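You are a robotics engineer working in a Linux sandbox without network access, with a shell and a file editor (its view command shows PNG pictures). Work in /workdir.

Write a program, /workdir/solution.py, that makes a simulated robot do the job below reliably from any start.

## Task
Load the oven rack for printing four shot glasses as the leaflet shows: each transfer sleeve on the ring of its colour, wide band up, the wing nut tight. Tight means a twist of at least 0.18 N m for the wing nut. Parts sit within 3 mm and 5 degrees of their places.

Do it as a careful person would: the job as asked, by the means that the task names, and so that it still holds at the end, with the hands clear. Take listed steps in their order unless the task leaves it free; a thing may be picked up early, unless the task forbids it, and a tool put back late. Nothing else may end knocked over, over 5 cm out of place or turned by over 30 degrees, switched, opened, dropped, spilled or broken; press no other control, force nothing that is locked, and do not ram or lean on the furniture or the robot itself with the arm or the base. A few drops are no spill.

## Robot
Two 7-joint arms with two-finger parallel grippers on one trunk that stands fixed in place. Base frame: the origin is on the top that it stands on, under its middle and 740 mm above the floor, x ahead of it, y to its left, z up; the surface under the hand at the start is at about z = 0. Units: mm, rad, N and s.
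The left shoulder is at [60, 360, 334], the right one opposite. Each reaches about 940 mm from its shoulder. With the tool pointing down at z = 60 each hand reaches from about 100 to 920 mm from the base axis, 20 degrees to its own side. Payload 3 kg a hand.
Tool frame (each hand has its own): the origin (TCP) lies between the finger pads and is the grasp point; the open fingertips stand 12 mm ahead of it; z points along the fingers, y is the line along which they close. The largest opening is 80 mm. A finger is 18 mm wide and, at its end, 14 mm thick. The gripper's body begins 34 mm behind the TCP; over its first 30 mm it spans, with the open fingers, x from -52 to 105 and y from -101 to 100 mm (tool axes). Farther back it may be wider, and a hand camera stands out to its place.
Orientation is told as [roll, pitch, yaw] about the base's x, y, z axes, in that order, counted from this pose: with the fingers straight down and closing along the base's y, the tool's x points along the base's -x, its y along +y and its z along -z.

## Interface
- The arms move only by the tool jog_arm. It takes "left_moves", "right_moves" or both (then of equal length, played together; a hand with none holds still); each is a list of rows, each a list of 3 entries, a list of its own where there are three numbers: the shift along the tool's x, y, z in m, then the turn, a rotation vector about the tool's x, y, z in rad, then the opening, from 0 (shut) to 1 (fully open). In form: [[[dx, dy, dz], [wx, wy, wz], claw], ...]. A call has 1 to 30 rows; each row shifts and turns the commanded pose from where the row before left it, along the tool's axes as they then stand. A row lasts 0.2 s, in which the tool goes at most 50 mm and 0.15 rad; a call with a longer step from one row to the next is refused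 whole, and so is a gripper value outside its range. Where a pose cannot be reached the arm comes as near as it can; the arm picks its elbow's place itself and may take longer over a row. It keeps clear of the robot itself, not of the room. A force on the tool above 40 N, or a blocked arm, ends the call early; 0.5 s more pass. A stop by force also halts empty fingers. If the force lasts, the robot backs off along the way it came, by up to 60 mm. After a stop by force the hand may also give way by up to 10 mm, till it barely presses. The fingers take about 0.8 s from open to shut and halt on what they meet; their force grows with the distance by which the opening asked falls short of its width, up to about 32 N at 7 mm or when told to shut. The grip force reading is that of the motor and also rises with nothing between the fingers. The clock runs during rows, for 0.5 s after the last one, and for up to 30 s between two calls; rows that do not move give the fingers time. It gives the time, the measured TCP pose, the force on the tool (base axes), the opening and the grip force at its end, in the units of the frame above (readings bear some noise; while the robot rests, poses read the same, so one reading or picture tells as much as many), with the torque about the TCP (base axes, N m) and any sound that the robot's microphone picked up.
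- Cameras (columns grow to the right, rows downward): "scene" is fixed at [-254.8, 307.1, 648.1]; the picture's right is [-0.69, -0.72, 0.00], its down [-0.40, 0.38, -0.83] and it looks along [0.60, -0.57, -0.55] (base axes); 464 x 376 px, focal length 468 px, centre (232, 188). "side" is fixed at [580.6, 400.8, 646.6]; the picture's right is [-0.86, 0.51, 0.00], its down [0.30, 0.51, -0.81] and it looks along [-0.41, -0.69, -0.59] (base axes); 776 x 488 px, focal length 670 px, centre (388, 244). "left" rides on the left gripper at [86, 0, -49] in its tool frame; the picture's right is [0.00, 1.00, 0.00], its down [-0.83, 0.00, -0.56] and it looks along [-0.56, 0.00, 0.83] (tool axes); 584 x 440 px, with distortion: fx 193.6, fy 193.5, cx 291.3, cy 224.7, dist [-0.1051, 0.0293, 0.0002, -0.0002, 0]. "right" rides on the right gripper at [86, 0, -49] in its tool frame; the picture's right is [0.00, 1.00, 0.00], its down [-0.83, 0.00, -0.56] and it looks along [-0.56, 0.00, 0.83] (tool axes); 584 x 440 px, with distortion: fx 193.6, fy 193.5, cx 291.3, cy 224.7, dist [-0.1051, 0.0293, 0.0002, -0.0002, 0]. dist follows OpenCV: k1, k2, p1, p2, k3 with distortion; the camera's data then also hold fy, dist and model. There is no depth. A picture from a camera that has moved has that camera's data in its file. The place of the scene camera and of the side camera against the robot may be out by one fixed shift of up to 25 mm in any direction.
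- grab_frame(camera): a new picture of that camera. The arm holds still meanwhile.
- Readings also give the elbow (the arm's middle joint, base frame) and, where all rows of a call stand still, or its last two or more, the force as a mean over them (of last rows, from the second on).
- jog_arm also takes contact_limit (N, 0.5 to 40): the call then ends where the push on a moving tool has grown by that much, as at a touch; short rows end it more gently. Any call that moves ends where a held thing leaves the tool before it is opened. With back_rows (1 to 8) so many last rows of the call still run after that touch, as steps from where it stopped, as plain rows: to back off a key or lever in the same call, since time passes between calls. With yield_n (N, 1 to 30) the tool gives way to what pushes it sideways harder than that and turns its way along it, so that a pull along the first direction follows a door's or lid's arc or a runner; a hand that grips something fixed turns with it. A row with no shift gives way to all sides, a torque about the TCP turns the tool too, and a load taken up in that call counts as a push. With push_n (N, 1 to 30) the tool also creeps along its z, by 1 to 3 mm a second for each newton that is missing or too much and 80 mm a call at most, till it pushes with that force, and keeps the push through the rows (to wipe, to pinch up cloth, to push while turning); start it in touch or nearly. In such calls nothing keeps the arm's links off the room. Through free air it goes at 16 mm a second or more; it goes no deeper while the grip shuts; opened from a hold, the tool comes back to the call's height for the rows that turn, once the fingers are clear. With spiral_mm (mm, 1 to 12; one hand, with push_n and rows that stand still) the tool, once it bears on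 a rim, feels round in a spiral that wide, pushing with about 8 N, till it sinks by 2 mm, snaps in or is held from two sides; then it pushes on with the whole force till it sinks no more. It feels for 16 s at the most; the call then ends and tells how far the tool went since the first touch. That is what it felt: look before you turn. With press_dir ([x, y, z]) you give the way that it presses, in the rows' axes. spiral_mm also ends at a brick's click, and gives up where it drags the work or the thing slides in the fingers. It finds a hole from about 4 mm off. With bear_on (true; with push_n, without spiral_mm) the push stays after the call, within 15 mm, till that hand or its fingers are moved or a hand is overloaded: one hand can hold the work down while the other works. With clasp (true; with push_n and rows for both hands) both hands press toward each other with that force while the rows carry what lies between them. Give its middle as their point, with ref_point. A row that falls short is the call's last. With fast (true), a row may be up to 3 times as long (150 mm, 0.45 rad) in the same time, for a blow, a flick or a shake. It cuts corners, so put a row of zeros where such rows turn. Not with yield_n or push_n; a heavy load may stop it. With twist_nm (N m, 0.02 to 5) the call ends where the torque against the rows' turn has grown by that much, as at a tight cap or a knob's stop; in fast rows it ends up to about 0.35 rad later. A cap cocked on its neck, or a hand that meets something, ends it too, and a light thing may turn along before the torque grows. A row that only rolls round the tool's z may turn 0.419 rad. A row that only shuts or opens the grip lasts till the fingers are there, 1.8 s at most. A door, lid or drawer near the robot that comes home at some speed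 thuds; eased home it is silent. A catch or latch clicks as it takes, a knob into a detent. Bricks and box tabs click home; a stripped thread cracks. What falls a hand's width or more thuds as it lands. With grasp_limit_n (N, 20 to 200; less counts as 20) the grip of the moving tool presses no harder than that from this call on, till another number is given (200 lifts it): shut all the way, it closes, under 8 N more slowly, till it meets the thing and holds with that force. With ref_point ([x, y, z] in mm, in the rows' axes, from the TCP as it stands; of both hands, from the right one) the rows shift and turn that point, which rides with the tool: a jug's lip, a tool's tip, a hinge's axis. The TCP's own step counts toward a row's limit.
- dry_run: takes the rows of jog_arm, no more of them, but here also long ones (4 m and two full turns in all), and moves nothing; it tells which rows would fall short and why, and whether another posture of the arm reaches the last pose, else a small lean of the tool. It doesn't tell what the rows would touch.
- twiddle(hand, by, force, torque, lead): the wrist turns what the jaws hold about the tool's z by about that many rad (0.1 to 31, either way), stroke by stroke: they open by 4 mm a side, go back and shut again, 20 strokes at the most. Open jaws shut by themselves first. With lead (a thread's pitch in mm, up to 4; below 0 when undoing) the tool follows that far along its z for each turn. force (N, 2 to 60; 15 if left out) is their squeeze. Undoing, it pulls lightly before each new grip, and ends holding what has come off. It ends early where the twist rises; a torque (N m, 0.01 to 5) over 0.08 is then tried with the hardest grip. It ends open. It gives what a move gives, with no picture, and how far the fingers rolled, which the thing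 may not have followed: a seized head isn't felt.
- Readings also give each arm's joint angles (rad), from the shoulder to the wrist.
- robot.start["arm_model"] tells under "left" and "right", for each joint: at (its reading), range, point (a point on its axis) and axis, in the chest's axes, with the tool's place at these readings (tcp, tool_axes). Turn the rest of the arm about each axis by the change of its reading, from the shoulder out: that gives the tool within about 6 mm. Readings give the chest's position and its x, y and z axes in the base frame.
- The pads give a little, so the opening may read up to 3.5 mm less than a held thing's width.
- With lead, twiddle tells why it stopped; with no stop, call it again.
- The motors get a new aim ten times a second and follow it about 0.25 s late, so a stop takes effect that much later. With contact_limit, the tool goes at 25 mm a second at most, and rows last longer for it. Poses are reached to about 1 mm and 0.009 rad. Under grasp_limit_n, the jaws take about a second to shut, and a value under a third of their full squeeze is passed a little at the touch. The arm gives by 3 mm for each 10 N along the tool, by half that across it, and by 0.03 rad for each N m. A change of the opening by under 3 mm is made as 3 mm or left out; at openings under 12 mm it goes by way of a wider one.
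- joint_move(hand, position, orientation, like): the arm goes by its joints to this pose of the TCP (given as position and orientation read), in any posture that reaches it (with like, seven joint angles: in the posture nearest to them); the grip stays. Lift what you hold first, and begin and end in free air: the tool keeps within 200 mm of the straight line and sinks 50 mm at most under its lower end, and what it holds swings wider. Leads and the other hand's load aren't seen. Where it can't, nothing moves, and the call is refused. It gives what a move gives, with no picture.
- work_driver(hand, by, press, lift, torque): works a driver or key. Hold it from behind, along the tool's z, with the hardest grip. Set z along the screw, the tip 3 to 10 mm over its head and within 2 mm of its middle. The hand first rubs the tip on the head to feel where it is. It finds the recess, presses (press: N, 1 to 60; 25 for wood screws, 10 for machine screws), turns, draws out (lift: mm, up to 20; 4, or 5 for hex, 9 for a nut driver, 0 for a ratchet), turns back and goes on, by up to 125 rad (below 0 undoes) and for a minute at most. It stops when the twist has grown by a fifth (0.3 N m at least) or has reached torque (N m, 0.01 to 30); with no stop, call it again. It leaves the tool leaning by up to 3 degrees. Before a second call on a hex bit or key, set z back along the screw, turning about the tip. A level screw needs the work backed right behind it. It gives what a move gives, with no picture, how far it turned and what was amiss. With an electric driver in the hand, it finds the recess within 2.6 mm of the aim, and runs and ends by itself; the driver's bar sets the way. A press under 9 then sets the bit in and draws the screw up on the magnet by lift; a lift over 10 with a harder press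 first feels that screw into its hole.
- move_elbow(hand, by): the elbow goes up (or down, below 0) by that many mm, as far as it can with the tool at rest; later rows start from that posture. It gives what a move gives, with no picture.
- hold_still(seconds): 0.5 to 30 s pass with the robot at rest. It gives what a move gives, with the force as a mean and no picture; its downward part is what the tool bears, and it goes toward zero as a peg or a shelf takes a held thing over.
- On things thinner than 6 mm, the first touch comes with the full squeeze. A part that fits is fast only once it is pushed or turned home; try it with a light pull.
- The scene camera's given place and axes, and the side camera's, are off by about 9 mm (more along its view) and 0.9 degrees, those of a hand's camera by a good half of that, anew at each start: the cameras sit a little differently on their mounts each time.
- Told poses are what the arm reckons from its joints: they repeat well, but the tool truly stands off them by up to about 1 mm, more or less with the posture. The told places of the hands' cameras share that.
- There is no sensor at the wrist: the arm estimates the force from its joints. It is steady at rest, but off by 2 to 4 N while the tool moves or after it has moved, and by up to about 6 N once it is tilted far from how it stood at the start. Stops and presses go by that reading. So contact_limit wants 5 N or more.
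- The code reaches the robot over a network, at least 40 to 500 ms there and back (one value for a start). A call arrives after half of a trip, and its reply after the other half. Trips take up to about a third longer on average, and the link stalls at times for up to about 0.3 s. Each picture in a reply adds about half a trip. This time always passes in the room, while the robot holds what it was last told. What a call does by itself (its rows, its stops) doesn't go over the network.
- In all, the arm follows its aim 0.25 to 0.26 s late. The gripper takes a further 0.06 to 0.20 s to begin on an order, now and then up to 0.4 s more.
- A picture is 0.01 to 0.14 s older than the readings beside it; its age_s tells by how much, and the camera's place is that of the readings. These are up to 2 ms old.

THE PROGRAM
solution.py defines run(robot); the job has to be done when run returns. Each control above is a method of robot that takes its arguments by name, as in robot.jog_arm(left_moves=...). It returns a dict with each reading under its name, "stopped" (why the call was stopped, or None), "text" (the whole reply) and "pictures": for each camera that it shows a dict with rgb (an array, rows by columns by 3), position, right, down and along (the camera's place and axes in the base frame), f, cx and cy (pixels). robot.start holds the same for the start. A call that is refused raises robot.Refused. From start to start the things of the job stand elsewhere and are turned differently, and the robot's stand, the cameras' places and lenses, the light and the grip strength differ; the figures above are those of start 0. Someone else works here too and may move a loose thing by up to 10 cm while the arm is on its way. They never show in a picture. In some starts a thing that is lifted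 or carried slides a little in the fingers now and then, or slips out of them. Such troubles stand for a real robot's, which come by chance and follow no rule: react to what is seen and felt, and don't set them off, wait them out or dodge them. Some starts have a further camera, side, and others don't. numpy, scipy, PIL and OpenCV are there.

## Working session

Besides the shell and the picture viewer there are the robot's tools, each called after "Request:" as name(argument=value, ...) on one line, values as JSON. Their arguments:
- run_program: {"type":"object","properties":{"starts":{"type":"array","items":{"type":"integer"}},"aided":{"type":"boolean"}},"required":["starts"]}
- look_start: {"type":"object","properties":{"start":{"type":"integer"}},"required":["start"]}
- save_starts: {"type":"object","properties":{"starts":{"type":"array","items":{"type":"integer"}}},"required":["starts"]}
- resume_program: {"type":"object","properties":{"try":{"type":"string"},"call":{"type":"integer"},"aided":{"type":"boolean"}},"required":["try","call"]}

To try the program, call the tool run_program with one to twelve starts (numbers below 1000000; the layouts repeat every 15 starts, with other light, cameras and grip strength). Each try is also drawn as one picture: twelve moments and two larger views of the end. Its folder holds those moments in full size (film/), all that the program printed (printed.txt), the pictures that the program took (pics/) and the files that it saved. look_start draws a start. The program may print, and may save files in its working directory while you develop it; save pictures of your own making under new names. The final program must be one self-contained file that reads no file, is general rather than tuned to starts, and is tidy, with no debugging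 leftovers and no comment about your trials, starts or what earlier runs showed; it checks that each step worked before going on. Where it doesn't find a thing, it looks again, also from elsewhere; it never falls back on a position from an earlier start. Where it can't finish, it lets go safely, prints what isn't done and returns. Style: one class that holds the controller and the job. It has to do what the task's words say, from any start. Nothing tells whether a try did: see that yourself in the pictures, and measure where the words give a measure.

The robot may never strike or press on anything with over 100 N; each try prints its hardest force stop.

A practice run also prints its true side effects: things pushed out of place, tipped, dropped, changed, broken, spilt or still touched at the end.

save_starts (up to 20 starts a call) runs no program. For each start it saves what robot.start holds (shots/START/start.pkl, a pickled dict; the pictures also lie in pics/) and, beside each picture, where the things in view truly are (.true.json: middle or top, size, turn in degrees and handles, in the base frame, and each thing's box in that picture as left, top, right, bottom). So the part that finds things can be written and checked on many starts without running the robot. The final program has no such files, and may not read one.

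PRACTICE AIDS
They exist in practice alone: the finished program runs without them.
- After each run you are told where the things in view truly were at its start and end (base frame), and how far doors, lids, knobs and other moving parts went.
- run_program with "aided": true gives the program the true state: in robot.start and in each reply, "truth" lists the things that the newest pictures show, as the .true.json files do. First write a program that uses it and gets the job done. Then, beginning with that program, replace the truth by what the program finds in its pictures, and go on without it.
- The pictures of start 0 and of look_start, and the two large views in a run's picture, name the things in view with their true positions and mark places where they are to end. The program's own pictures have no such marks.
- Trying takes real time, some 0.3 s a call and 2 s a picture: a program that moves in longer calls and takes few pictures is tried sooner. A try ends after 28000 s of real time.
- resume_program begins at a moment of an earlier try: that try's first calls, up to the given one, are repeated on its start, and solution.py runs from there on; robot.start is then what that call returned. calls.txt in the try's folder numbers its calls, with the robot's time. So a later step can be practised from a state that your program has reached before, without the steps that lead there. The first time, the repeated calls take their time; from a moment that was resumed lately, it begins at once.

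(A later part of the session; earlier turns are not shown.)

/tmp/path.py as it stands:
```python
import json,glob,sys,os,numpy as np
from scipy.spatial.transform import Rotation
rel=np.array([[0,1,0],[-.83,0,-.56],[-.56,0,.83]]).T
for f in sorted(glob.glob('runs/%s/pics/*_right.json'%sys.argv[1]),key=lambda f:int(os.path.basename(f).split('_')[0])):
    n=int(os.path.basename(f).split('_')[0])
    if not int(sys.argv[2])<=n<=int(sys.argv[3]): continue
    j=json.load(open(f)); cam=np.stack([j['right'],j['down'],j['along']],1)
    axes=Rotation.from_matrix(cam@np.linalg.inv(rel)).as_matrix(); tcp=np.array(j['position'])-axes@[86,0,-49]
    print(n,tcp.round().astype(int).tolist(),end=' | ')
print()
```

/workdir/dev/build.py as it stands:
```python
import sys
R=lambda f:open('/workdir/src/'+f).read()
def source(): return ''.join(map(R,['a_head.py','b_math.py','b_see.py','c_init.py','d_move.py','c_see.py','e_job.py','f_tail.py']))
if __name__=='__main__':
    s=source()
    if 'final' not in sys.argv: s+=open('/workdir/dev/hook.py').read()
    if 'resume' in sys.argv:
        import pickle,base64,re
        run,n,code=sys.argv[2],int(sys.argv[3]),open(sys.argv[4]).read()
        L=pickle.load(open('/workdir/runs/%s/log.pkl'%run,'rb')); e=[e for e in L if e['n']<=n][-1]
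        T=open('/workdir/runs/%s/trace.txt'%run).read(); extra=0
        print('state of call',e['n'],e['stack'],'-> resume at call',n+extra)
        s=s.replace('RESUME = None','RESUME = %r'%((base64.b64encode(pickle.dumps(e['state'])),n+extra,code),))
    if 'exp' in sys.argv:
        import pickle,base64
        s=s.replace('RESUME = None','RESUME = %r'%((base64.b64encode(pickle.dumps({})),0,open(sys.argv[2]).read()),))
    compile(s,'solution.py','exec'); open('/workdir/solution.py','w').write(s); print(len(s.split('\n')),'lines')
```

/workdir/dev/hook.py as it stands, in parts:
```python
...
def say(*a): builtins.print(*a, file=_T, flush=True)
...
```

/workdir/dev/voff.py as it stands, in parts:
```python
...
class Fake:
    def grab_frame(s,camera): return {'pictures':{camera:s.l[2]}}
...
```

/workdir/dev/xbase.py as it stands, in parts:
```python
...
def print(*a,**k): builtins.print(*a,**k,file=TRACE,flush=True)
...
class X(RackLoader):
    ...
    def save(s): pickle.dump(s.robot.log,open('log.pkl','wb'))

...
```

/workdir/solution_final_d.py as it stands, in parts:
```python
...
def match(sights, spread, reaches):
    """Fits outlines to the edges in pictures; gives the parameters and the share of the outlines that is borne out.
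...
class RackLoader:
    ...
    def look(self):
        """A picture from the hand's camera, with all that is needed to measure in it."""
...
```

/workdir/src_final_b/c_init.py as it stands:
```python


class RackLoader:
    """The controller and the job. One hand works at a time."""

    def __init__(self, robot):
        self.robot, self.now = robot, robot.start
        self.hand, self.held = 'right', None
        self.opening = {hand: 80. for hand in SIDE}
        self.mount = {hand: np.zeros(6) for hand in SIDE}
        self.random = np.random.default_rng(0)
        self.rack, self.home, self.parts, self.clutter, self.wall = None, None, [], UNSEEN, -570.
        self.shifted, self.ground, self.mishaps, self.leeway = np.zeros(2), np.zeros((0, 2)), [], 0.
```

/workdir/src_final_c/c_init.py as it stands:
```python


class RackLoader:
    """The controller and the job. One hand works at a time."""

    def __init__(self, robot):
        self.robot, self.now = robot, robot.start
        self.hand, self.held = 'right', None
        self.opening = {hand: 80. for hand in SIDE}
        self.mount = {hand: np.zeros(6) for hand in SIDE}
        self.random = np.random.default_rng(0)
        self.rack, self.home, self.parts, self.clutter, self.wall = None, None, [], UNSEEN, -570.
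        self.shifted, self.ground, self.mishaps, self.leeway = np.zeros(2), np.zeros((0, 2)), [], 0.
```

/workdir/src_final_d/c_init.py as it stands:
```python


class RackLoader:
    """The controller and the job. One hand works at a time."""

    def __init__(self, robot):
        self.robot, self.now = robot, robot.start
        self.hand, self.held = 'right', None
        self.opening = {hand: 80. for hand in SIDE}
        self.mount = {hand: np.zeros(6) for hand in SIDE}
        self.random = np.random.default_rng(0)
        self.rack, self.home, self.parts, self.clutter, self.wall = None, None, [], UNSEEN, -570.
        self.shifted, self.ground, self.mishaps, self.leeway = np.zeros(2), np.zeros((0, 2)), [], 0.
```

View /tmp/v.png

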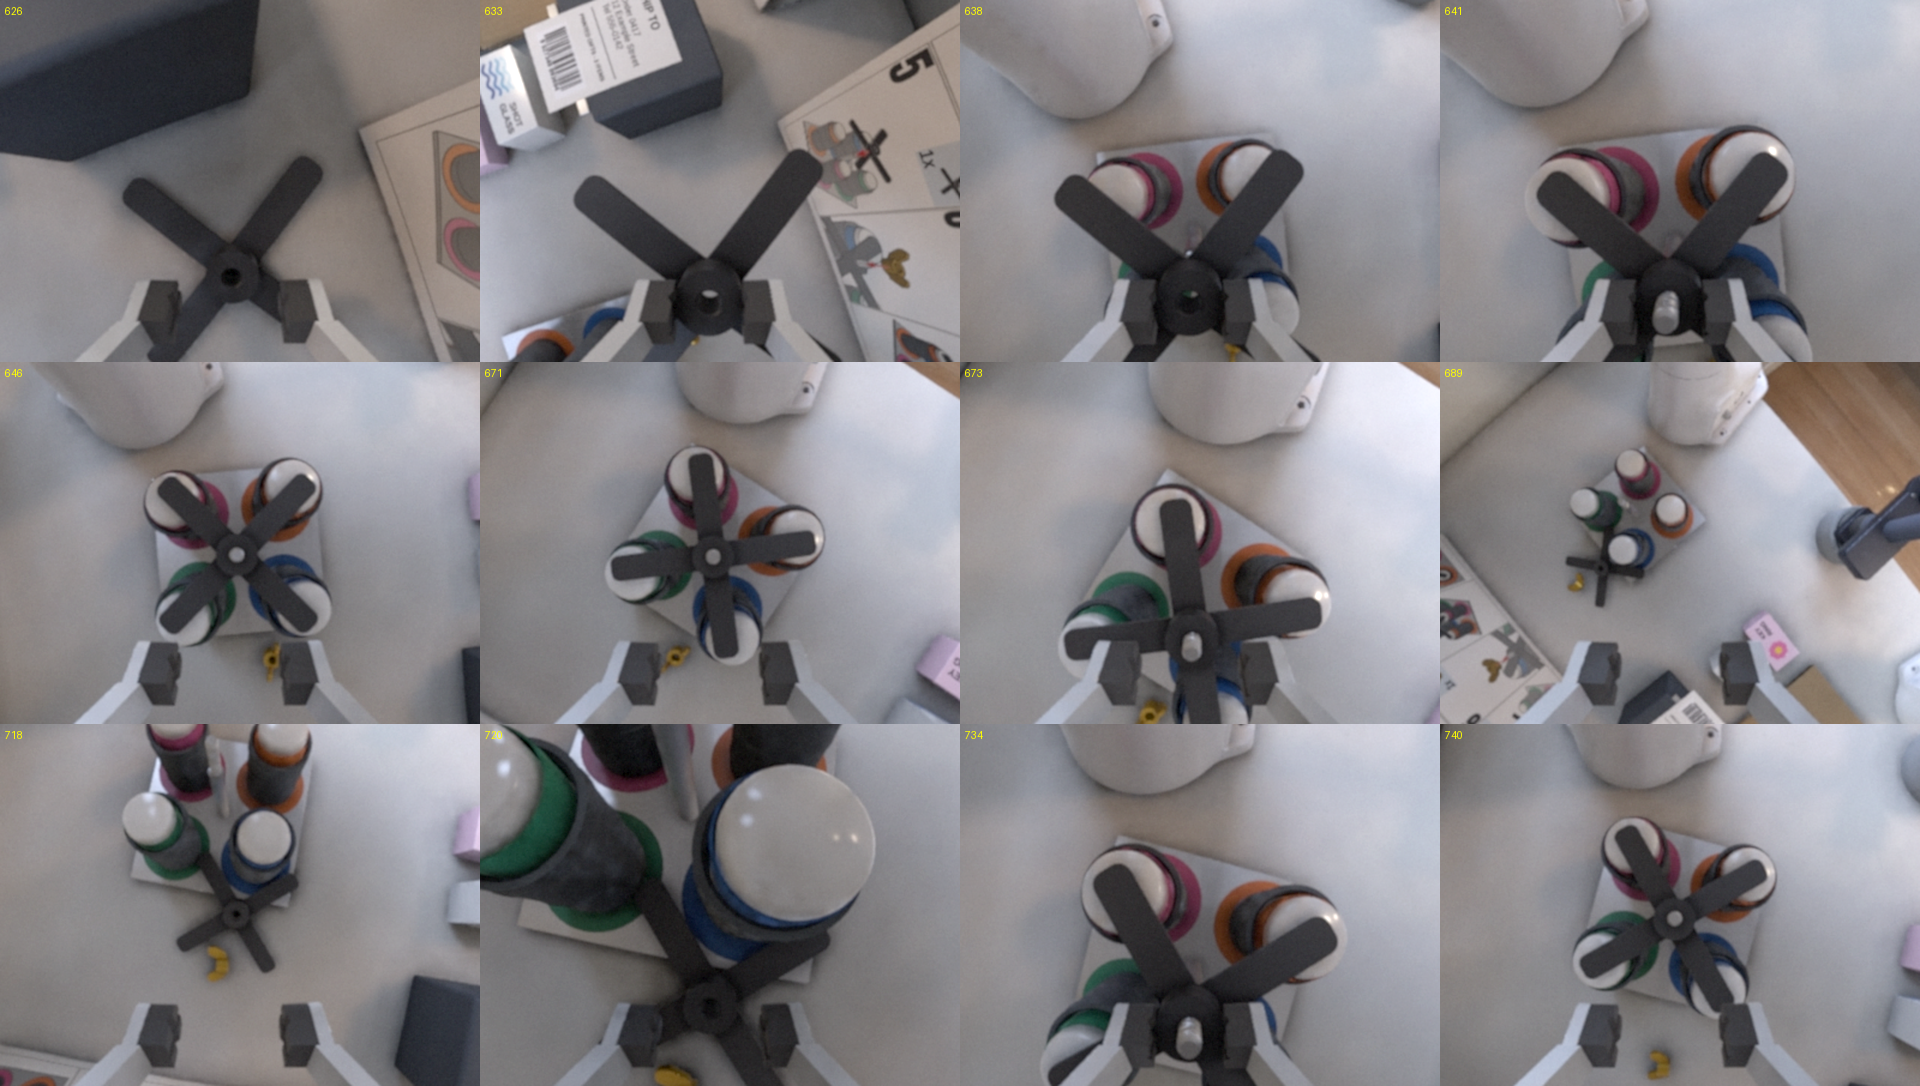

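```bash
cd /workdir/runs/077_start270; awk '{d=$2-p; p=$2; if ($1>=655 && $1<=850) printf "%s %s %.1f; ", $1, substr($4,1,4), d}' calls.txt; echo; python - <<'E'
from PIL import Image, ImageDraw
import numpy as np, json
fs=[(762,None),(793,None),(826,None),(867,None),(879,None),(881,None)]
W=Image.new('RGB',(3*584,2*440))
for i,(f,_) in enumerate(fs):
    im=Image.open('pics/%d_right.png'%f).convert('RGB')
    if f<870: im=im.crop((192,110,392,260)).resize((584,440),Image.LANCZOS)
    im=Image.fromarray((255*(np.array(im)/255*1.3).clip(0,1)**.75).astype('uint8'))
    ImageDraw.Draw(im).text((5,5),str(f),fill=(255,255,0))
    W.paste(im,(i%3*584,i//3*440))
W.save('/tmp/v.png')
E
grep -a -h -A14 '> rescue' ../0[45]*/trace.txt | grep -a 'jog_a' | cut -c1-170 | head -40
```

```text
655 grab 0.1; 656 join 1.6; 657 join 1.5; 658 grab 0.1; 659 join 1.8; 660 join 1.7; 661 grab 0.1; 662 join 24.0; 663 jog_ 0.8; 664 grab 0.1; 665 jog_ 2.1; 666 grab 0.1; 667 jog_ 0.8; 668 jog_ 1.5; 669 jog_ 1.2; 670 jog_ 1.4; 671 jog_ 2.0; 672 grab 0.1; 673 join 1.5; 674 join 1.3; 675 grab 0.1; 676 jog_ 1.2; 677 grab 0.1; 678 jog_ 1.7; 679 jog_ 2.0; 680 grab 0.1; 681 jog_ 0.8; 682 jog_ 1.0; 683 jog_ 1.0; 684 jog_ 1.2; 685 grab 0.1; 686 join 1.7; 687 grab 0.1; 688 join 1.9; 689 grab 0.1; 690 join 1.6; 691 grab 0.1; 692 join 1.6; 693 grab 0.1; 694 join 2.4; 695 grab 0.0; 696 join 1.3; 697 grab 0.1; 698 join 1.2; 699 grab 0.1; 700 join 1.3; 701 grab 0.1; 702 join 1.8; 703 grab 0.1; 704 join 1.8; 705 grab 0.1; 706 join 1.6; 707 grab 0.0; 708 join 2.7; 709 grab 0.0; 710 join 1.4; 711 grab 0.1; 712 join 1.6; 713 grab 0.1; 714 join 26.7; 715 join 1.9; 716 jog_ 1.2; 717 jog_ 4.8; 718 jog_ 1.5; 719 jog_ 3.4; 720 jog_ 1.5; 721 jog_ 1.0; 722 join 1.6; 723 join 1.6; 724 join 2.4; 725 grab 0.1; 726 join 2.0; 727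 grab 0.1; 728 join 1.1; 729 grab 0.1; 730 join 1.2; 731 grab 0.1; 732 join 1.7; 733 grab 0.1; 734 join 1.7; 735 grab 0.1; 736 join 2.3; 737 grab 0.1; 738 join 2.5; 739 grab 0.1; 740 join 2.1; 741 grab 0.1; 742 join 1.6; 743 grab 0.1; 744 join 27.5; 745 join 1.9; 746 jog_ 1.4; 747 jog_ 4.8; 748 jog_ 1.5; 749 jog_ 1.8; 750 jog_ 1.2; 751 jog_ 0.9; 752 join 1.6; 753 join 1.4; 754 join 1.5; 755 join 1.7; 756 join 1.7; 757 grab 0.1; 758 join 1.3; 759 grab 0.1; 760 join 1.3; 761 grab 0.0; 762 join 1.3; 763 grab 0.0; 764 join 1.6; 765 grab 0.1; 766 join 2.2; 767 grab 0.1; 768 join 1.4; 769 grab 0.1; 770 join 2.1; 771 grab 0.1; 772 join 3.0; 773 grab 0.1; 774 join 1.3; 775 grab 0.1; 776 join 1.4; 777 grab 0.1; 778 join 31.9; 779 join 1.8; 780 join 1.7; 781 jog_ 1.4; 782 jog_ 4.8; 783 jog_ 1.6; 784 jog_ 3.2; 785 jog_ 1.6; 786 jog_ 2.0; 787 join 1.8; 788 join 1.7; 789 join 1.8; 790 join 1.6; 791 jog_ 5.6; 792 jog_ 1.4; 793 jog_ 1.8; 794 join 1.7; 795 join 1.5; 796 join 1.4; 797 grab 0.1; 798 join 1.8; 799 grab 0.1; 800 join 1.2; 801 grab 0.0; 802 join 1.4; 803 grab 0.1; 804 join 1.6; 805 grab 0.1; 806 join 1.4; 807 grab 0.0; 808 join 1.6; 809 grab 0.1; 810 join 2.2; 811 grab 0.1; 812 join 3.0; 813 grab 0.0; 814 join 1.4; 815 grab 0.1; 816 join 1.6; 817 grab 0.1; 818 join 25.1; 819 jog_ 1.2; 820 grab 0.1; 821 jog_ 2.2; 822 grab 0.1; 823 jog_ 0.9; 824 jog_ 1.6; 825 jog_ 1.1; 826 jog_ 1.5; 827 jog_ 1.9; 828 grab 0.1; 829 join 1.6; 830 join 1.3; 831 grab 0.1; 832 jog_ 1.2; 833 grab 0.1; 834 jog_ 1.7; 835 jog_ 1.1; 836 jog_ 1.0; 837 jog_ 0.8; 838 jog_ 1.2; 839 grab 0.1; 840 join 2.0; 841 join 1.8; 842 jog_ 1.3; 843 join 1.8; 844 join 1.7; 845 grab 0.1; 846 jog_ 1.6; 847 grab 0.1; 848 jog_ 1.8; 849 grab 0.1; 850 jog_ 2.0; 
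      #458 jog_a r t652 [494.2, -288.1, 150.7] [0, 34, 162] F [1.0, -0.1, -0.9] Tz -0.08 w 59.9 0.1   
      #459 jog_a r t654 [493.8, -287.8, 44.9] [0, 34, 161] F [0.6, 0.7, 1.4] Tz 0.04 w 59.9 0.0   
      #460 jog_a r t655 [494.4, -288.8, 20.1] [0, 34, 161] F [-0.9, -0.9, -0.2] Tz 0.17 w 59.9 0.1 {'contact_limit': 7}  
      #461 jog_a r t658 [497.8, -289.0, 15.4] [0, 34, 162] F [-3.0, -0.3, 5.7] Tz 0.12 w 59.9 0.1 {'push_n': 6}  
      #462 jog_a r t660 [498.2, -289.6, 15.5] [0, 34, 161] F [-1.4, -1.9, 6.5] Tz 0.15 w 35.9 43.3 {'push_n': 6}  
      #463 jog_a r t662 [498.7, -289.9, 143.5] [0, 34, 162] F [0.1, -0.2, -1.3] Tz -0.21 w 3.3 42.7   
      #458 jog_a r t655 [494.5, -288.8, 149.7] [0, 34, -169] F [1.3, 0.0, -1.1] Tz -0.04 w 59.9 0.1   
      #459 jog_a r t657 [494.1, -288.9, 42.9] [0, 34, -169] F [1.7, -0.9, 0.0] Tz 0.1 w 59.9 0.0   
      #460 jog_a r t659 [495.3, -288.5, 19.8] [0, 34, -169] F [0.7, -0.4, 1.0] Tz 0.19 w 59.9 0.1 {'contact_limit': 7}  
      #461 jog_a r t661 [498.3, -287.5, 15.2] [0, 34, -169] F [-2.6, 0.4, 5.1] Tz -0.04 w 59.9 0.2 {'push_n': 6}  
      #462 jog_a r t664 [498.6, -288.5, 17.4] [0, 34, -170] F [2.2, -0.1, 5.3] Tz -0.23 w 11.8 42.5 {'push_n': 6}  
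      #463 jog_a r t666 [498.8, -288.3, 144.6] [0, 34, -169] F [0.9, 1.3, -2.5] Tz -0.22 w 11.8 42.7   
      #495 jog_a r t742 [419.7, -304.3, 148.8] [0, -10, 115] F [0.5, 1.0, 0.1] Tz -0.07 w 59.9 0.0   
      #496 jog_a r t744 [419.2, -303.8, 44.0] [0, -10, 115] F [-0.1, -1.3, 1.1] Tz -0.01 w 59.9 0.0   
      #497 jog_a r t745 [420.1, -304.6, 19.2] [0, -10, 114] F [1.1, -0.4, 0.8] Tz 0.07 w 59.9 0.0 {'contact_limit': 7}  
      #498 jog_a r t748 [419.5, -303.7, 13.7] [0, -10, 114] F [-0.7, 1.8, 6.0] Tz 0.03 w 59.9 0.2 {'push_n': 6}  
      #499 jog_a r t750 [419.3, -303.4, 13.6] [0, -10, 114] F [-2.0, 1.2, 7.8] Tz 0.03 w 38.9 43.2 {'push_n': 6}  
      #500 jog_a r t752 [418.6, -302.8, 141.6] [0, -10, 114] F [0.3, -0.1, -3.0] Tz -0.08 w 38.9 42.6   
      #569 jog_a r t889 [435.4, -293.2, 150.1] [0, 15, -41] F [-0.9, 0.0, -1.1] Tz -0.13 w 59.9 0.0   
      #570 jog_a r t891 [435.5, -293.4, 43.3] [0, 15, -41] F [-0.1, 0.4, -0.5] Tz 0.14 w 59.9 0.0   
      #571 jog_a r t892 [436.2, -293.8, 21.0] [0, 15, -41] F [-1.0, -0.7, 1.0] Tz 0.08 w 59.9 0.1 {'contact_limit': 7}  
      #572 jog_a r t895 [434.8, -292.3, 14.5] [0, 15, -41] F [-1.5, 0.0, 4.8] Tz 0.14 w 59.6 0.1 {'push_n': 6}  
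      #573 jog_a r t897 [434.9, -292.8, 14.4] [0, 15, -41] F [0.2, -1.8, 4.6] Tz 0.07 w 38.9 42.1 {'push_n': 6}  
      #574 jog_a r t899 [434.4, -293.1, 142.1] [0, 15, -41] F [0.6, -0.4, -4.0] Tz -0.15 w 38.9 42.1   
      #576 jog_a r t908 [414.9, -325.1, 16.6] [0, 15, 30] F [-1.5, -0.1, 1.6] Tz 0.25 w 38.9 42.4 {'contact_limit': 6}  
      #577 jog_a r t909 [414.8, -325.0, 16.4] [0, 15, 30] F [-1.7, -0.2, 1.9] Tz 0.26 w 59.9 0.1   
      #602 jog_a r t961 [416.6, -324.0, 146.8] [0, 15, 33] F [-0.9, -0.4, -1.0] Tz -0.03 w 59.9 0.1   
      #603 jog_a r t963 [417.3, -323.6, 41.7] [0, 15, 33] F [-1.0, -1.5, 0.2] Tz 0.17 w 59.9 0.1   
      #604 jog_a r t965 [416.8, -323.8, 18.4] [0, 15, 33] F [-0.8, -0.4, 1.3] Tz 0.27 w 59.9 0.1 {'contact_limit': 7}  
      #605 jog_a r t967 [416.0, -324.1, 14.4] [0, 15, 33] F [-2.3, -0.2, 4.5] Tz 0.27 w 59.9 0.0 {'push_n': 6}  
      #606 jog_a r t970 [416.0, -324.6, 14.4] [0, 15, 33] F [-0.9, -0.2, 3.8] Tz 0.23 w 39.2 43.3 {'push_n': 6}  
      #607 jog_a r t972 [416.5, -324.7, 143.3] [0, 15, 33] F [-0.5, -0.6, -2.5] Tz -0.15 w 38.9 42.4   
      #636 jog_a r t1037 [413.4, -309.3, 148.6] [0, 32, -37] F [0.2, 1.1, -0.7] Tz 0.16 w 59.9 0.2   
      #637 jog_a r t1039 [413.7, -309.0, 43.3] [0, 32, -37] F [0.1, -0.3, 1.0] Tz 0.18 w 59.9 0.1   
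      #638 jog_a r t1040 [414.1, -310.5, 19.2] [0, 32, -37] F [-0.5, 1.0, 0.4] Tz 0.27 w 59.9 0.1 {'contact_limit': 7}  
      #639 jog_a r t1043 [411.5, -309.0, 15.3] [0, 32, -37] F [1.7, -1.6, 3.7] Tz 0.21 w 59.9 0.1 {'push_n': 6}  
      #640 jog_a r t1045 [411.3, -308.2, 15.1] [0, 32, -37] F [1.6, -0.5, 7.8] Tz 0.03 w 39.2 43.0 {'push_n': 6}  
      #641 jog_a r t1048 [411.2, -307.0, 143.7] [0, 32, -37] F [-0.3, -0.6, -2.2] Tz -0.21 w 39.2 43.2   
      #711 jog_a r t1191 [382.4, -348.4, 149.3] [0, 32, -38] F [0.4, 0.9, -0.7] Tz 0.13 w 59.9 0.0   
      #712 jog_a r t1193 [383.1, -347.8, 44.2] [0, 32, -38] F [0.7, 0.8, 1.8] Tz 0.09 w 59.9 0.0   
```

View /tmp/v.png

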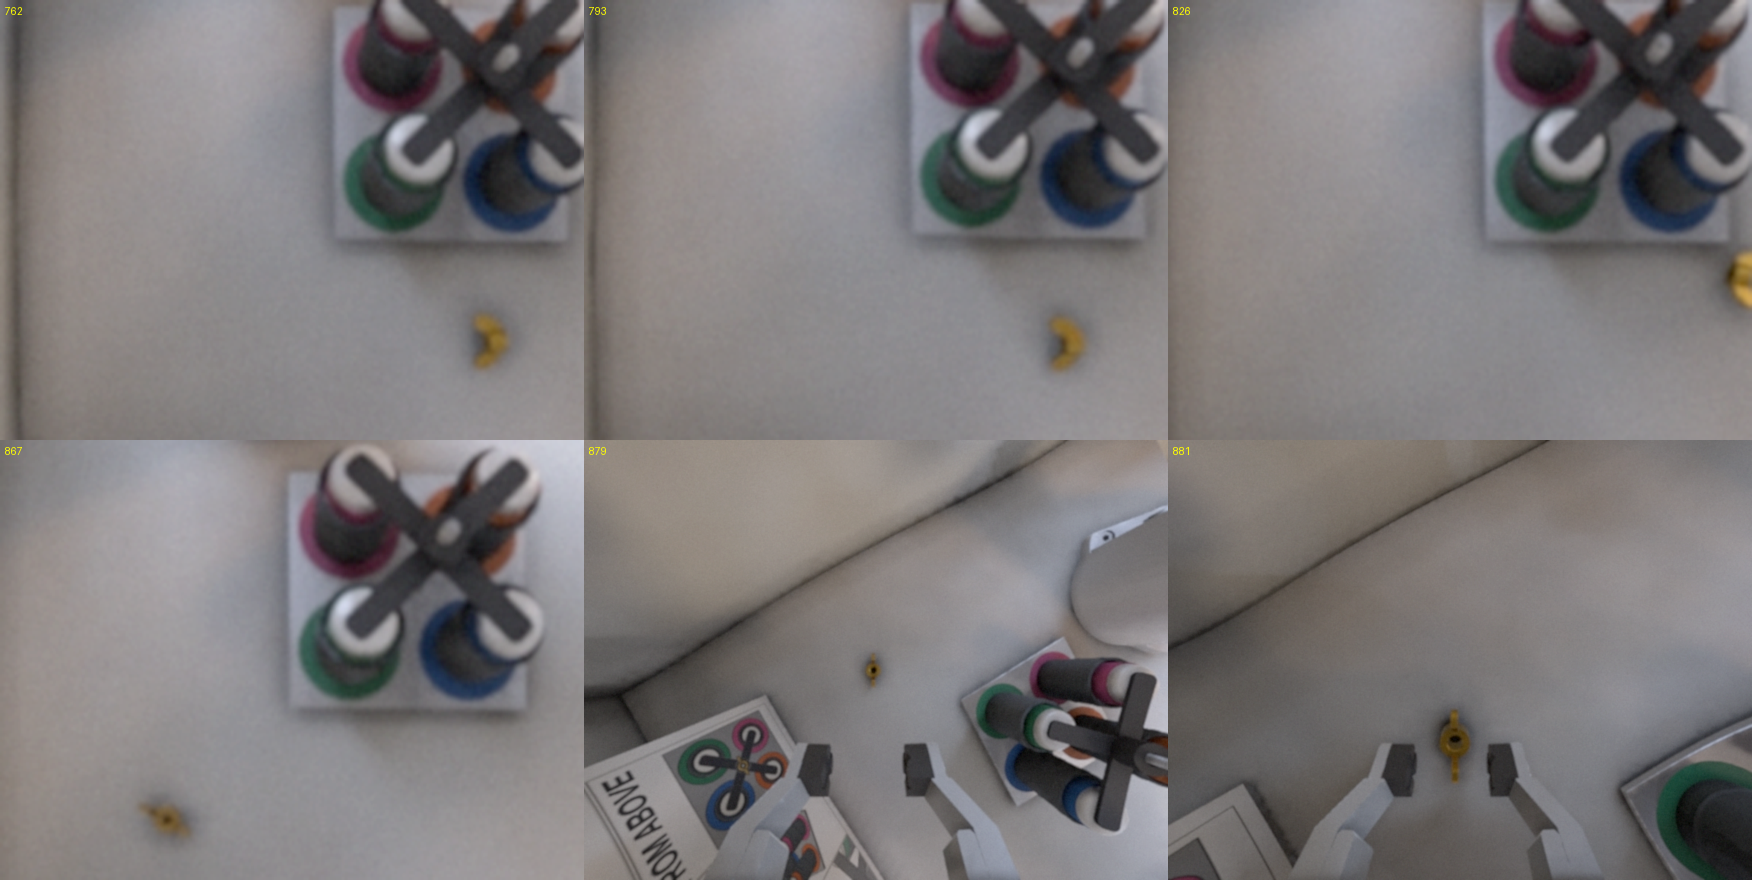

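```bash
cd /workdir; cat > /tmp/e276.py <<'E'
say('text', x.now['text'][:900])
say('stopped', x.now['stopped'])
x.opening['right']=0.
x.look()
say([t for t in rec.truth if 'cross' in t['name'] or 'nut' in t['name']])
rec.r.grab_frame(camera='scene')
E
python dev/build.py exp /tmp/e276.py; python /tmp/path.py 077_start276 0 330
```

```text
1771 lines
0 [360, -530, 297] | 7 [412, -429, 395] | 9 [348, -339, 391] | 11 [412, -249, 395] | 14 [367, -110, 388] | 16 [268, -126, 332] | 18 [334, -290, 332] | 21 [438, -370, 334] | 24 [297, -397, 146] | 27 [292, -323, 168] | 31 [241, -396, 154] | 43 [281, -396, 153] | 47 [421, -462, 179] | 49 [396, -495, 99] | 56 [421, -462, 179] | 61 [286, -293, 179] | 68 [421, -462, 179] | 76 [420, -463, 182] | 80 [431, -426, 388] | 83 [368, -336, 384] | 85 [431, -246, 388] | 87 [386, -106, 381] | 89 [288, -122, 325] | 92 [353, -285, 325] | 94 [457, -366, 327] | 96 [336, -471, 325] | 99 [299, -438, 168] | 101 [305, -373, 146] | 103 [295, -295, 168] | 107 [422, -461, 179] | 109 [398, -494, 99] | 116 [422, -462, 179] | 119 [231, -303, 180] | 121 [201, -331, 119] | 123 [201, -330, 120] | 125 [201, -331, 120] | 133 [231, -304, 179] | 138 [420, -364, 180] | 140 [405, -401, 100] | 146 [420, -364, 180] | 150 [234, -452, 180] | 152 [208, -422, 120] | 159 [234, -452, 181] | 162 [337, -541, 181] | 164 [298, -531, 100] | 171 [336, -542, 180] | 174 [320, -350, 180] | 176 [287, -328, 121] | 178 [286, -329, 121] | 180 [287, -329, 121] | 188 [321, -350, 180] | 191 [227, -534, 181] | 193 [227, -534, 100] | 200 [226, -534, 181] | 203 [324, -440, 180] | 205 [293, -414, 123] | 207 [292, -414, 122] | 209 [292, -414, 124] | 216 [323, -440, 183] | 218 [299, -437, 168] | 220 [350, -373, 154] | 222 [305, -374, 146] | 225 [295, -295, 169] | 230 [199, -561, 176] | 232 [160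, -560, 96] | 238 [199, -561, 177] | 242 [238, -447, 189] | 244 [207, -422, 166] | 246 [207, -422, 166] | 250 [207, -422, 166] | 252 [207, -422, 163] | 259 [238, -449, 185] | 265 [260, -607, 176] | 267 [261, -605, 96] | 274 [260, -606, 177] | 279 [327, -328, 189] | 281 [289, -328, 165] | 283 [287, -327, 166] | 285 [288, -326, 166] | 293 [328, -330, 189] | 297 [473, -579, 176] | 299 [452, -614, 97] | 306 [473, -580, 177] | 309 [333, -420, 189] | 311 [295, -414, 166] | 318 [335, -421, 189] | 323 [387, -586, 175] | 325 [368, -620, 95] | 
```

Request:
resume_program(try="077_start276", call=456, aided=true)

```text
start 276: the program ran to its end; ended at 596 s after 2 calls; force stops 0; side effects: oven cross is still touched; picture: runs/078_start276/film.png
truly, at the start (base frame, mm): oven rack middle [237.0, -397.0, 59.0], turned -85.0 degrees; white shot glass middle [224.0, -534.0, 40.0], turned -97.0 degrees; sunrise transfer sleeve middle [365.0, -624.0, 37.0], turned -108.0 degrees; silicone wrap middle [176.0, -252.0, 32.0], turned -97.0 degrees; white shot glass middle [294.0, -531.0, 40.0], turned -83.0 degrees; flower transfer sleeve middle [156.0, -561.0, 37.0], turned -49.0 degrees; silicone wrap middle [234.0, -159.0, 32.0], turned -95.0 degrees; white shot glass middle [403.0, -406.0, 40.0], turned -85.0 degrees; mountain transfer sleeve middle [450.0, -617.0, 37.0], turned -38.0 degrees; silicone wrap middle [266.0, -240.0, 32.0], turned -107.0 degrees; white shot glass middle [394.0, -498.0, 40.0], turned -88.0 degrees; wave transfer sleeve middle [260.0, -609.0, 37.0], turned -50.0 degrees; silicone wrap middle [305.0, -165.0, 32.0], turned -90.0 degrees; hold-down cross middle [414.0, -226.0, 8.0], turned -96.0 degrees; wing nut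 middle [445.0, -345.0, 11.0], turned -17.0 degrees; shipping label middle [412.0, -65.0, 75.0], turned -90.0 degrees
truly, at the end (base frame, mm): oven rack middle [244.0, -373.0, 59.0], turned -85.0 degrees; white shot glass middle [291.0, -413.0, 48.0], turned -117.0 degrees; sunrise transfer sleeve middle [197.0, -334.0, 45.0], turned -127.0 degrees; silicone wrap middle [290.0, -412.0, 40.0], turned -149.0 degrees; white shot glass middle [283.0, -327.0, 48.0], turned -101.0 degrees; flower transfer sleeve middle [205.0, -419.0, 45.0], turned -89.0 degrees; silicone wrap middle [204.0, -419.0, 40.0], turned -155.0 degrees; white shot glass middle [204.0, -420.0, 48.0], turned 159.0 degrees; mountain transfer sleeve middle [290.0, -413.0, 45.0], turned -110.0 degrees; silicone wrap middle [283.0, -327.0, 40.0], turned -149.0 degrees; white shot glass middle [197.0, -334.0, 48.0], turned -98.0 degrees; wave transfer sleeve middle [283.0, -327.0, 45.0], turned -151.0 degrees; silicone wrap middle [196.0, -333.0, 40.0], turned 2.0 degrees; hold-down cross middle [452.0, 73.0, 401.0], turned 56.0 degrees; wing nut middle [445.0, -345.0, 11.0], turned -17.0 degrees; shipping label middle [412.0, -65.0, 75.0], turned -90.0 degrees
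```

```bash
cd /workdir; cp solution_final_d.py solution.py; cut -c1-1200 runs/078_start276/trace.txt; ls runs/078_start276/pics; python - <<'E'
from PIL import Image
import glob
fs=sorted(glob.glob('/workdir/runs/078_start276/pics/*.png'))[-2:]
W=Image.new('RGB',(1100,440)); x=0
for f in fs:
    im=Image.open(f); W.paste(im,(x,0)); x+=im.width
W.save('/tmp/v.png')
E
```

```text
text t: 595.4
left_position: [302.0, 360.0, 563.4]
left_orientation: [0.0, 0.459, 0.0]
left_force: [0.4, -1.0, 0.9]
left_wrist_torque: [0.2, 0.1, -0.02]
left_width: 80.0
left_finger_force: 0.1
left_joint angles: [0.002, -0.597, -0.002, 1.998, 0.0, 2.201, 0.0]
left_elbow: [-50.0, 360.0, 642.0]
right_position: [452.1, 62.9, 412.2]
right_orientation: [0.595, -0.216, 0.546]
right_force: [1.9, -0.1, -2.7]
right_wrist_torque: [-0.17, 0.26, 0.19]
right_width: 24.6
right_finger_force: 31.5
right_joint angles: [-0.777, -0.426, 1.276, 2.042, 1.089, 1.265, -0.489]
right_elbow: [38.0, -228.0, 632.1]
chest position: [-0.0, -0.1, 333.9]
chest axes: [[1.0, 0.0, 0.0], [0.0, 1.0, 0.0], [0.0, 0.0, 1.0]]
stopped None
      #1 pic [0]
[{'name': 'hold-down cross', 'centre': [452.0, 73.0, 401.0], 'size': [109.0, 109.0, 16.0], 'yaw': 56.0, 'tilt': 55, 'foot_top_z': [347.0, 455.0]}, {'name': 'wing nut', 'centre': [445.0, -345.0, 11.0], 'size': [42.0, 18.0, 22.0], 'yaw': -17.0, 'tilt': 0, 'foot_top_z': [0.0, 22.0]}]
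END real 1 s, robot 595 s, 1 calls, 1 pics
499_right.json
499_right.png
500_scene.json
500_scene.png
```

View /tmp/v.png

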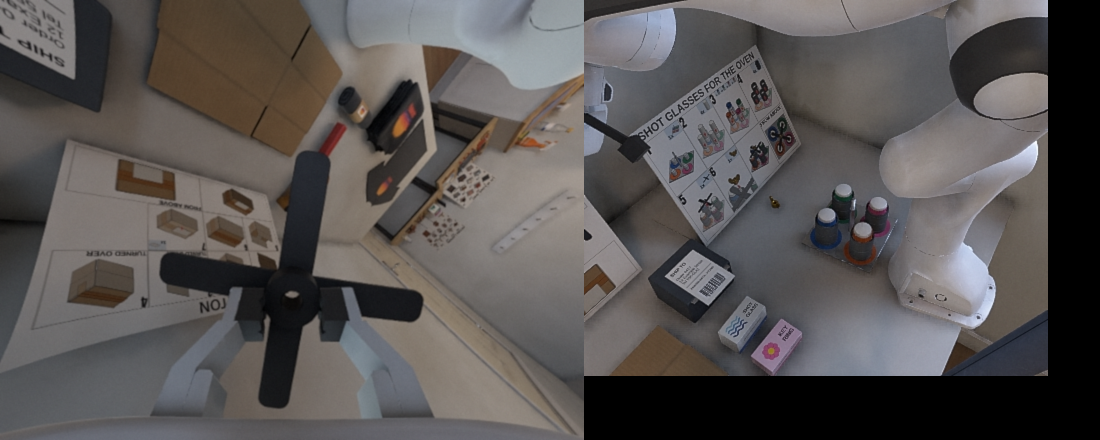

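```bash
cd /workdir/runs; cat > /tmp/sw.py <<'E'
import glob,re,sys,collections,numpy as np
rows=[]
for f in sorted(sum((glob.glob(p+'/trace.txt') for p in sys.argv[1:]),[])):
    L=open(f,errors='ignore').read().split('\n')
    for i,l in enumerate(L):
        m=re.match(r'\s*> deliver <(\w+)',l)
        if m:
            zs=[]
            for k in L[i+1:]:
                if 'JM extra' in k or 'REFUSED' in k: continue
                j=re.match(r'\s*#\d+ joint r t\d+ \[([^\]]*)\] \[([^\]]*)\]',k)
                if not j: break
                zs.append([float(v) for v in j.group(1).split(',')])
            if zs: rows.append((f.split('/')[0],m.group(1),len(zs),max(z[2] for z in zs),max(z[1] for z in zs)))
print(len(rows))
print('legs',sorted(collections.Counter(r[2] for r in rows).items()))
print('height',np.histogram([r[3] for r in rows],[0,200,250,300,350,400,500,900])[0])
for n in ('glass','sleeve','wrap','cross','nut'): print(n,sum(r[1]==n for r in rows),sum(r[1]==n and r[3]>300 for r in rows))
print([(r[0][9:],r[1],r[2],int(r[3]),int(r[4])) for r in rows if r[3]>300])
E
python /tmp/sw.py '054_*' '055_*' '057_*'; sed -n 1,140p ../src/b_math.py | grep -n "def " 
```

```text
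520
legs [(1, 34), (2, 222), (3, 142), (4, 64), (5, 39), (6, 11), (7, 4), (9, 3), (10, 1)]
height [ 74 213 138  62  22  10   1]
glass 147 33
sleeve 166 34
wrap 137 23
cross 35 4
nut 35 0
[('170', 'sleeve', 5, 337, -307), ('171', 'glass', 3, 308, -295), ('172', 'glass', 2, 417, -228), ('172', 'sleeve', 3, 402, -193), ('173', 'glass', 4, 326, -446), ('173', 'glass', 2, 307, -400), ('173', 'wrap', 3, 321, -191), ('174', 'glass', 2, 420, -446), ('174', 'sleeve', 3, 303, -115), ('174', 'wrap', 2, 314, -341), ('174', 'cross', 4, 315, -91), ('175', 'glass', 4, 300, -313), ('175', 'sleeve', 4, 350, -189), ('175', 'sleeve', 2, 352, -239), ('175', 'sleeve', 7, 480, -361), ('175', 'wrap', 3, 333, -55), ('175', 'wrap', 9, 453, 27), ('175', 'cross', 4, 322, -389), ('176', 'glass', 5, 316, -242), ('176', 'glass', 2, 370, -456), ('177', 'glass', 3, 356, -393), ('178', 'glass', 3, 393, -407), ('178', 'sleeve', 7, 353, -183), ('179', 'wrap', 6, 354, -155), ('179', 'wrap', 3, 306, -231), ('179', 'wrap', 2, 372, -331), ('179', 'cross', 5, 334, -96), ('180', 'glass', 3, 369, -333), ('180', 'glass', 2, 311, -60), ('180', 'sleeve', 2, 311, -326), ('181', 'glass', 5, 321, -265), ('182', 'sleeve', 2, 309, -193), ('182', 'sleeve', 2, 323, -340), ('183', 'sleeve', 3, 300, -458), ('183', 'sleeve', 5, 319, -349), ('183', 'wrap', 3, 360, -44), ('183', 'wrap', 2, 314, -457), ('184', 'glass', 5, 320, -97), ('184', 'sleeve', 2, 340, -361), ('185', 'glass', 2, 331, -366), ('185', 'sleeve', 9, 359, -427), ('186', 'sleeve', 2, 302, -327), ('186', 'wrap', 2, 303, -121), ('187', 'sleeve', 3, 323, 6), ('188', 'wrap', 2, 322, -438), ('188', 'wrap', 2, 347, -314), ('188', 'wrap', 2, 302, -375), ('189', 'glass', 2, 303, -349), ('189', 'glass', 2, 342, -443), ('189', 'sleeve', 3, 386, -344), ('189', 'sleeve', 3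, 491, -300), ('189', 'sleeve', 3, 421, -76), ('190', 'glass', 4, 301, -312), ('190', 'sleeve', 4, 350, -186), ('190', 'sleeve', 9, 541, -147), ('190', 'sleeve', 2, 301, -352), ('190', 'wrap', 5, 308, -189), ('191', 'glass', 4, 318, -243), ('191', 'glass', 2, 371, -457), ('191', 'sleeve', 3, 331, -311), ('192', 'sleeve', 2, 312, -449), ('192', 'wrap', 3, 330, -459), ('193', 'glass', 6, 335, -211), ('193', 'sleeve', 3, 427, -321), ('193', 'sleeve', 5, 371, -432), ('193', 'wrap', 5, 380, -41), ('193', 'cross', 6, 334, -23), ('194', 'glass', 4, 323, -298), ('194', 'glass', 2, 371, -458), ('194', 'sleeve', 3, 388, -471), ('194', 'sleeve', 3, 340, -437), ('195', 'glass', 3, 369, -336), ('195', 'glass', 2, 312, -62), ('195', 'wrap', 3, 311, 60), ('196', 'glass', 6, 320, -265), ('196', 'glass', 2, 311, -474), ('198', 'glass', 5, 305, -71), ('198', 'sleeve', 3, 301, -458), ('198', 'sleeve', 3, 304, -308), ('198', 'wrap', 3, 306, -356), ('198', 'wrap', 6, 393, -151), ('199', 'glass', 6, 320, -262), ('199', 'wrap', 3, 376, -444), ('199', 'wrap', 2, 310, -16), ('200', 'sleeve', 7, 390, -426), ('200', 'wrap', 3, 330, -116), ('201', 'glass', 3, 308, -293), ('202', 'sleeve', 2, 318, -148), ('202', 'wrap', 2, 319, -39), ('203', 'glass', 5, 319, -445), ('203', 'glass', 4, 328, -268), ('204', 'sleeve', 2, 409, -409), ('204', 'sleeve', 3, 441, -61), ('205', 'glass', 4, 300, -312)]
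3:def turn(axis, angle):
15:def attitude(yaw, pitch):
20:def apply(matrix, vector):
24:def inverse(matrix):
28:def fold(angle, period=2 * np.pi):
32:def length(vector):
36:def link_frames(q):
48:def tool_pose(hand, q):
54:def slack_of(q):
58:def joint_angles(hand, tcp, axes, q7, wrist_branch, shoulder_branch):
80:def glide(hand, q, shift):
101:def placed(balls, axes, origin):
106:def arm_balls(hand, q):
110:def hand_balls(hand, opening):
115:def ball_gap(first, second):
122:def post_gap(balls, posts):
131:def heading(yaw):
135:def part_balls(name):
```

```bash
cd /workdir && md5sum solution.py solution_final_d.py && wc -l solution.py && python -m py_compile solution.py && grep -n -i -E "open\(|pickle|truth|imwrite|\.save\(|start 0|trial|debug" solution.py | head -20
```

```text
823437e4de4b6a6d828cb3087149c500  solution.py
823437e4de4b6a6d828cb3087149c500  solution_final_d.py
1697 solution.py
```

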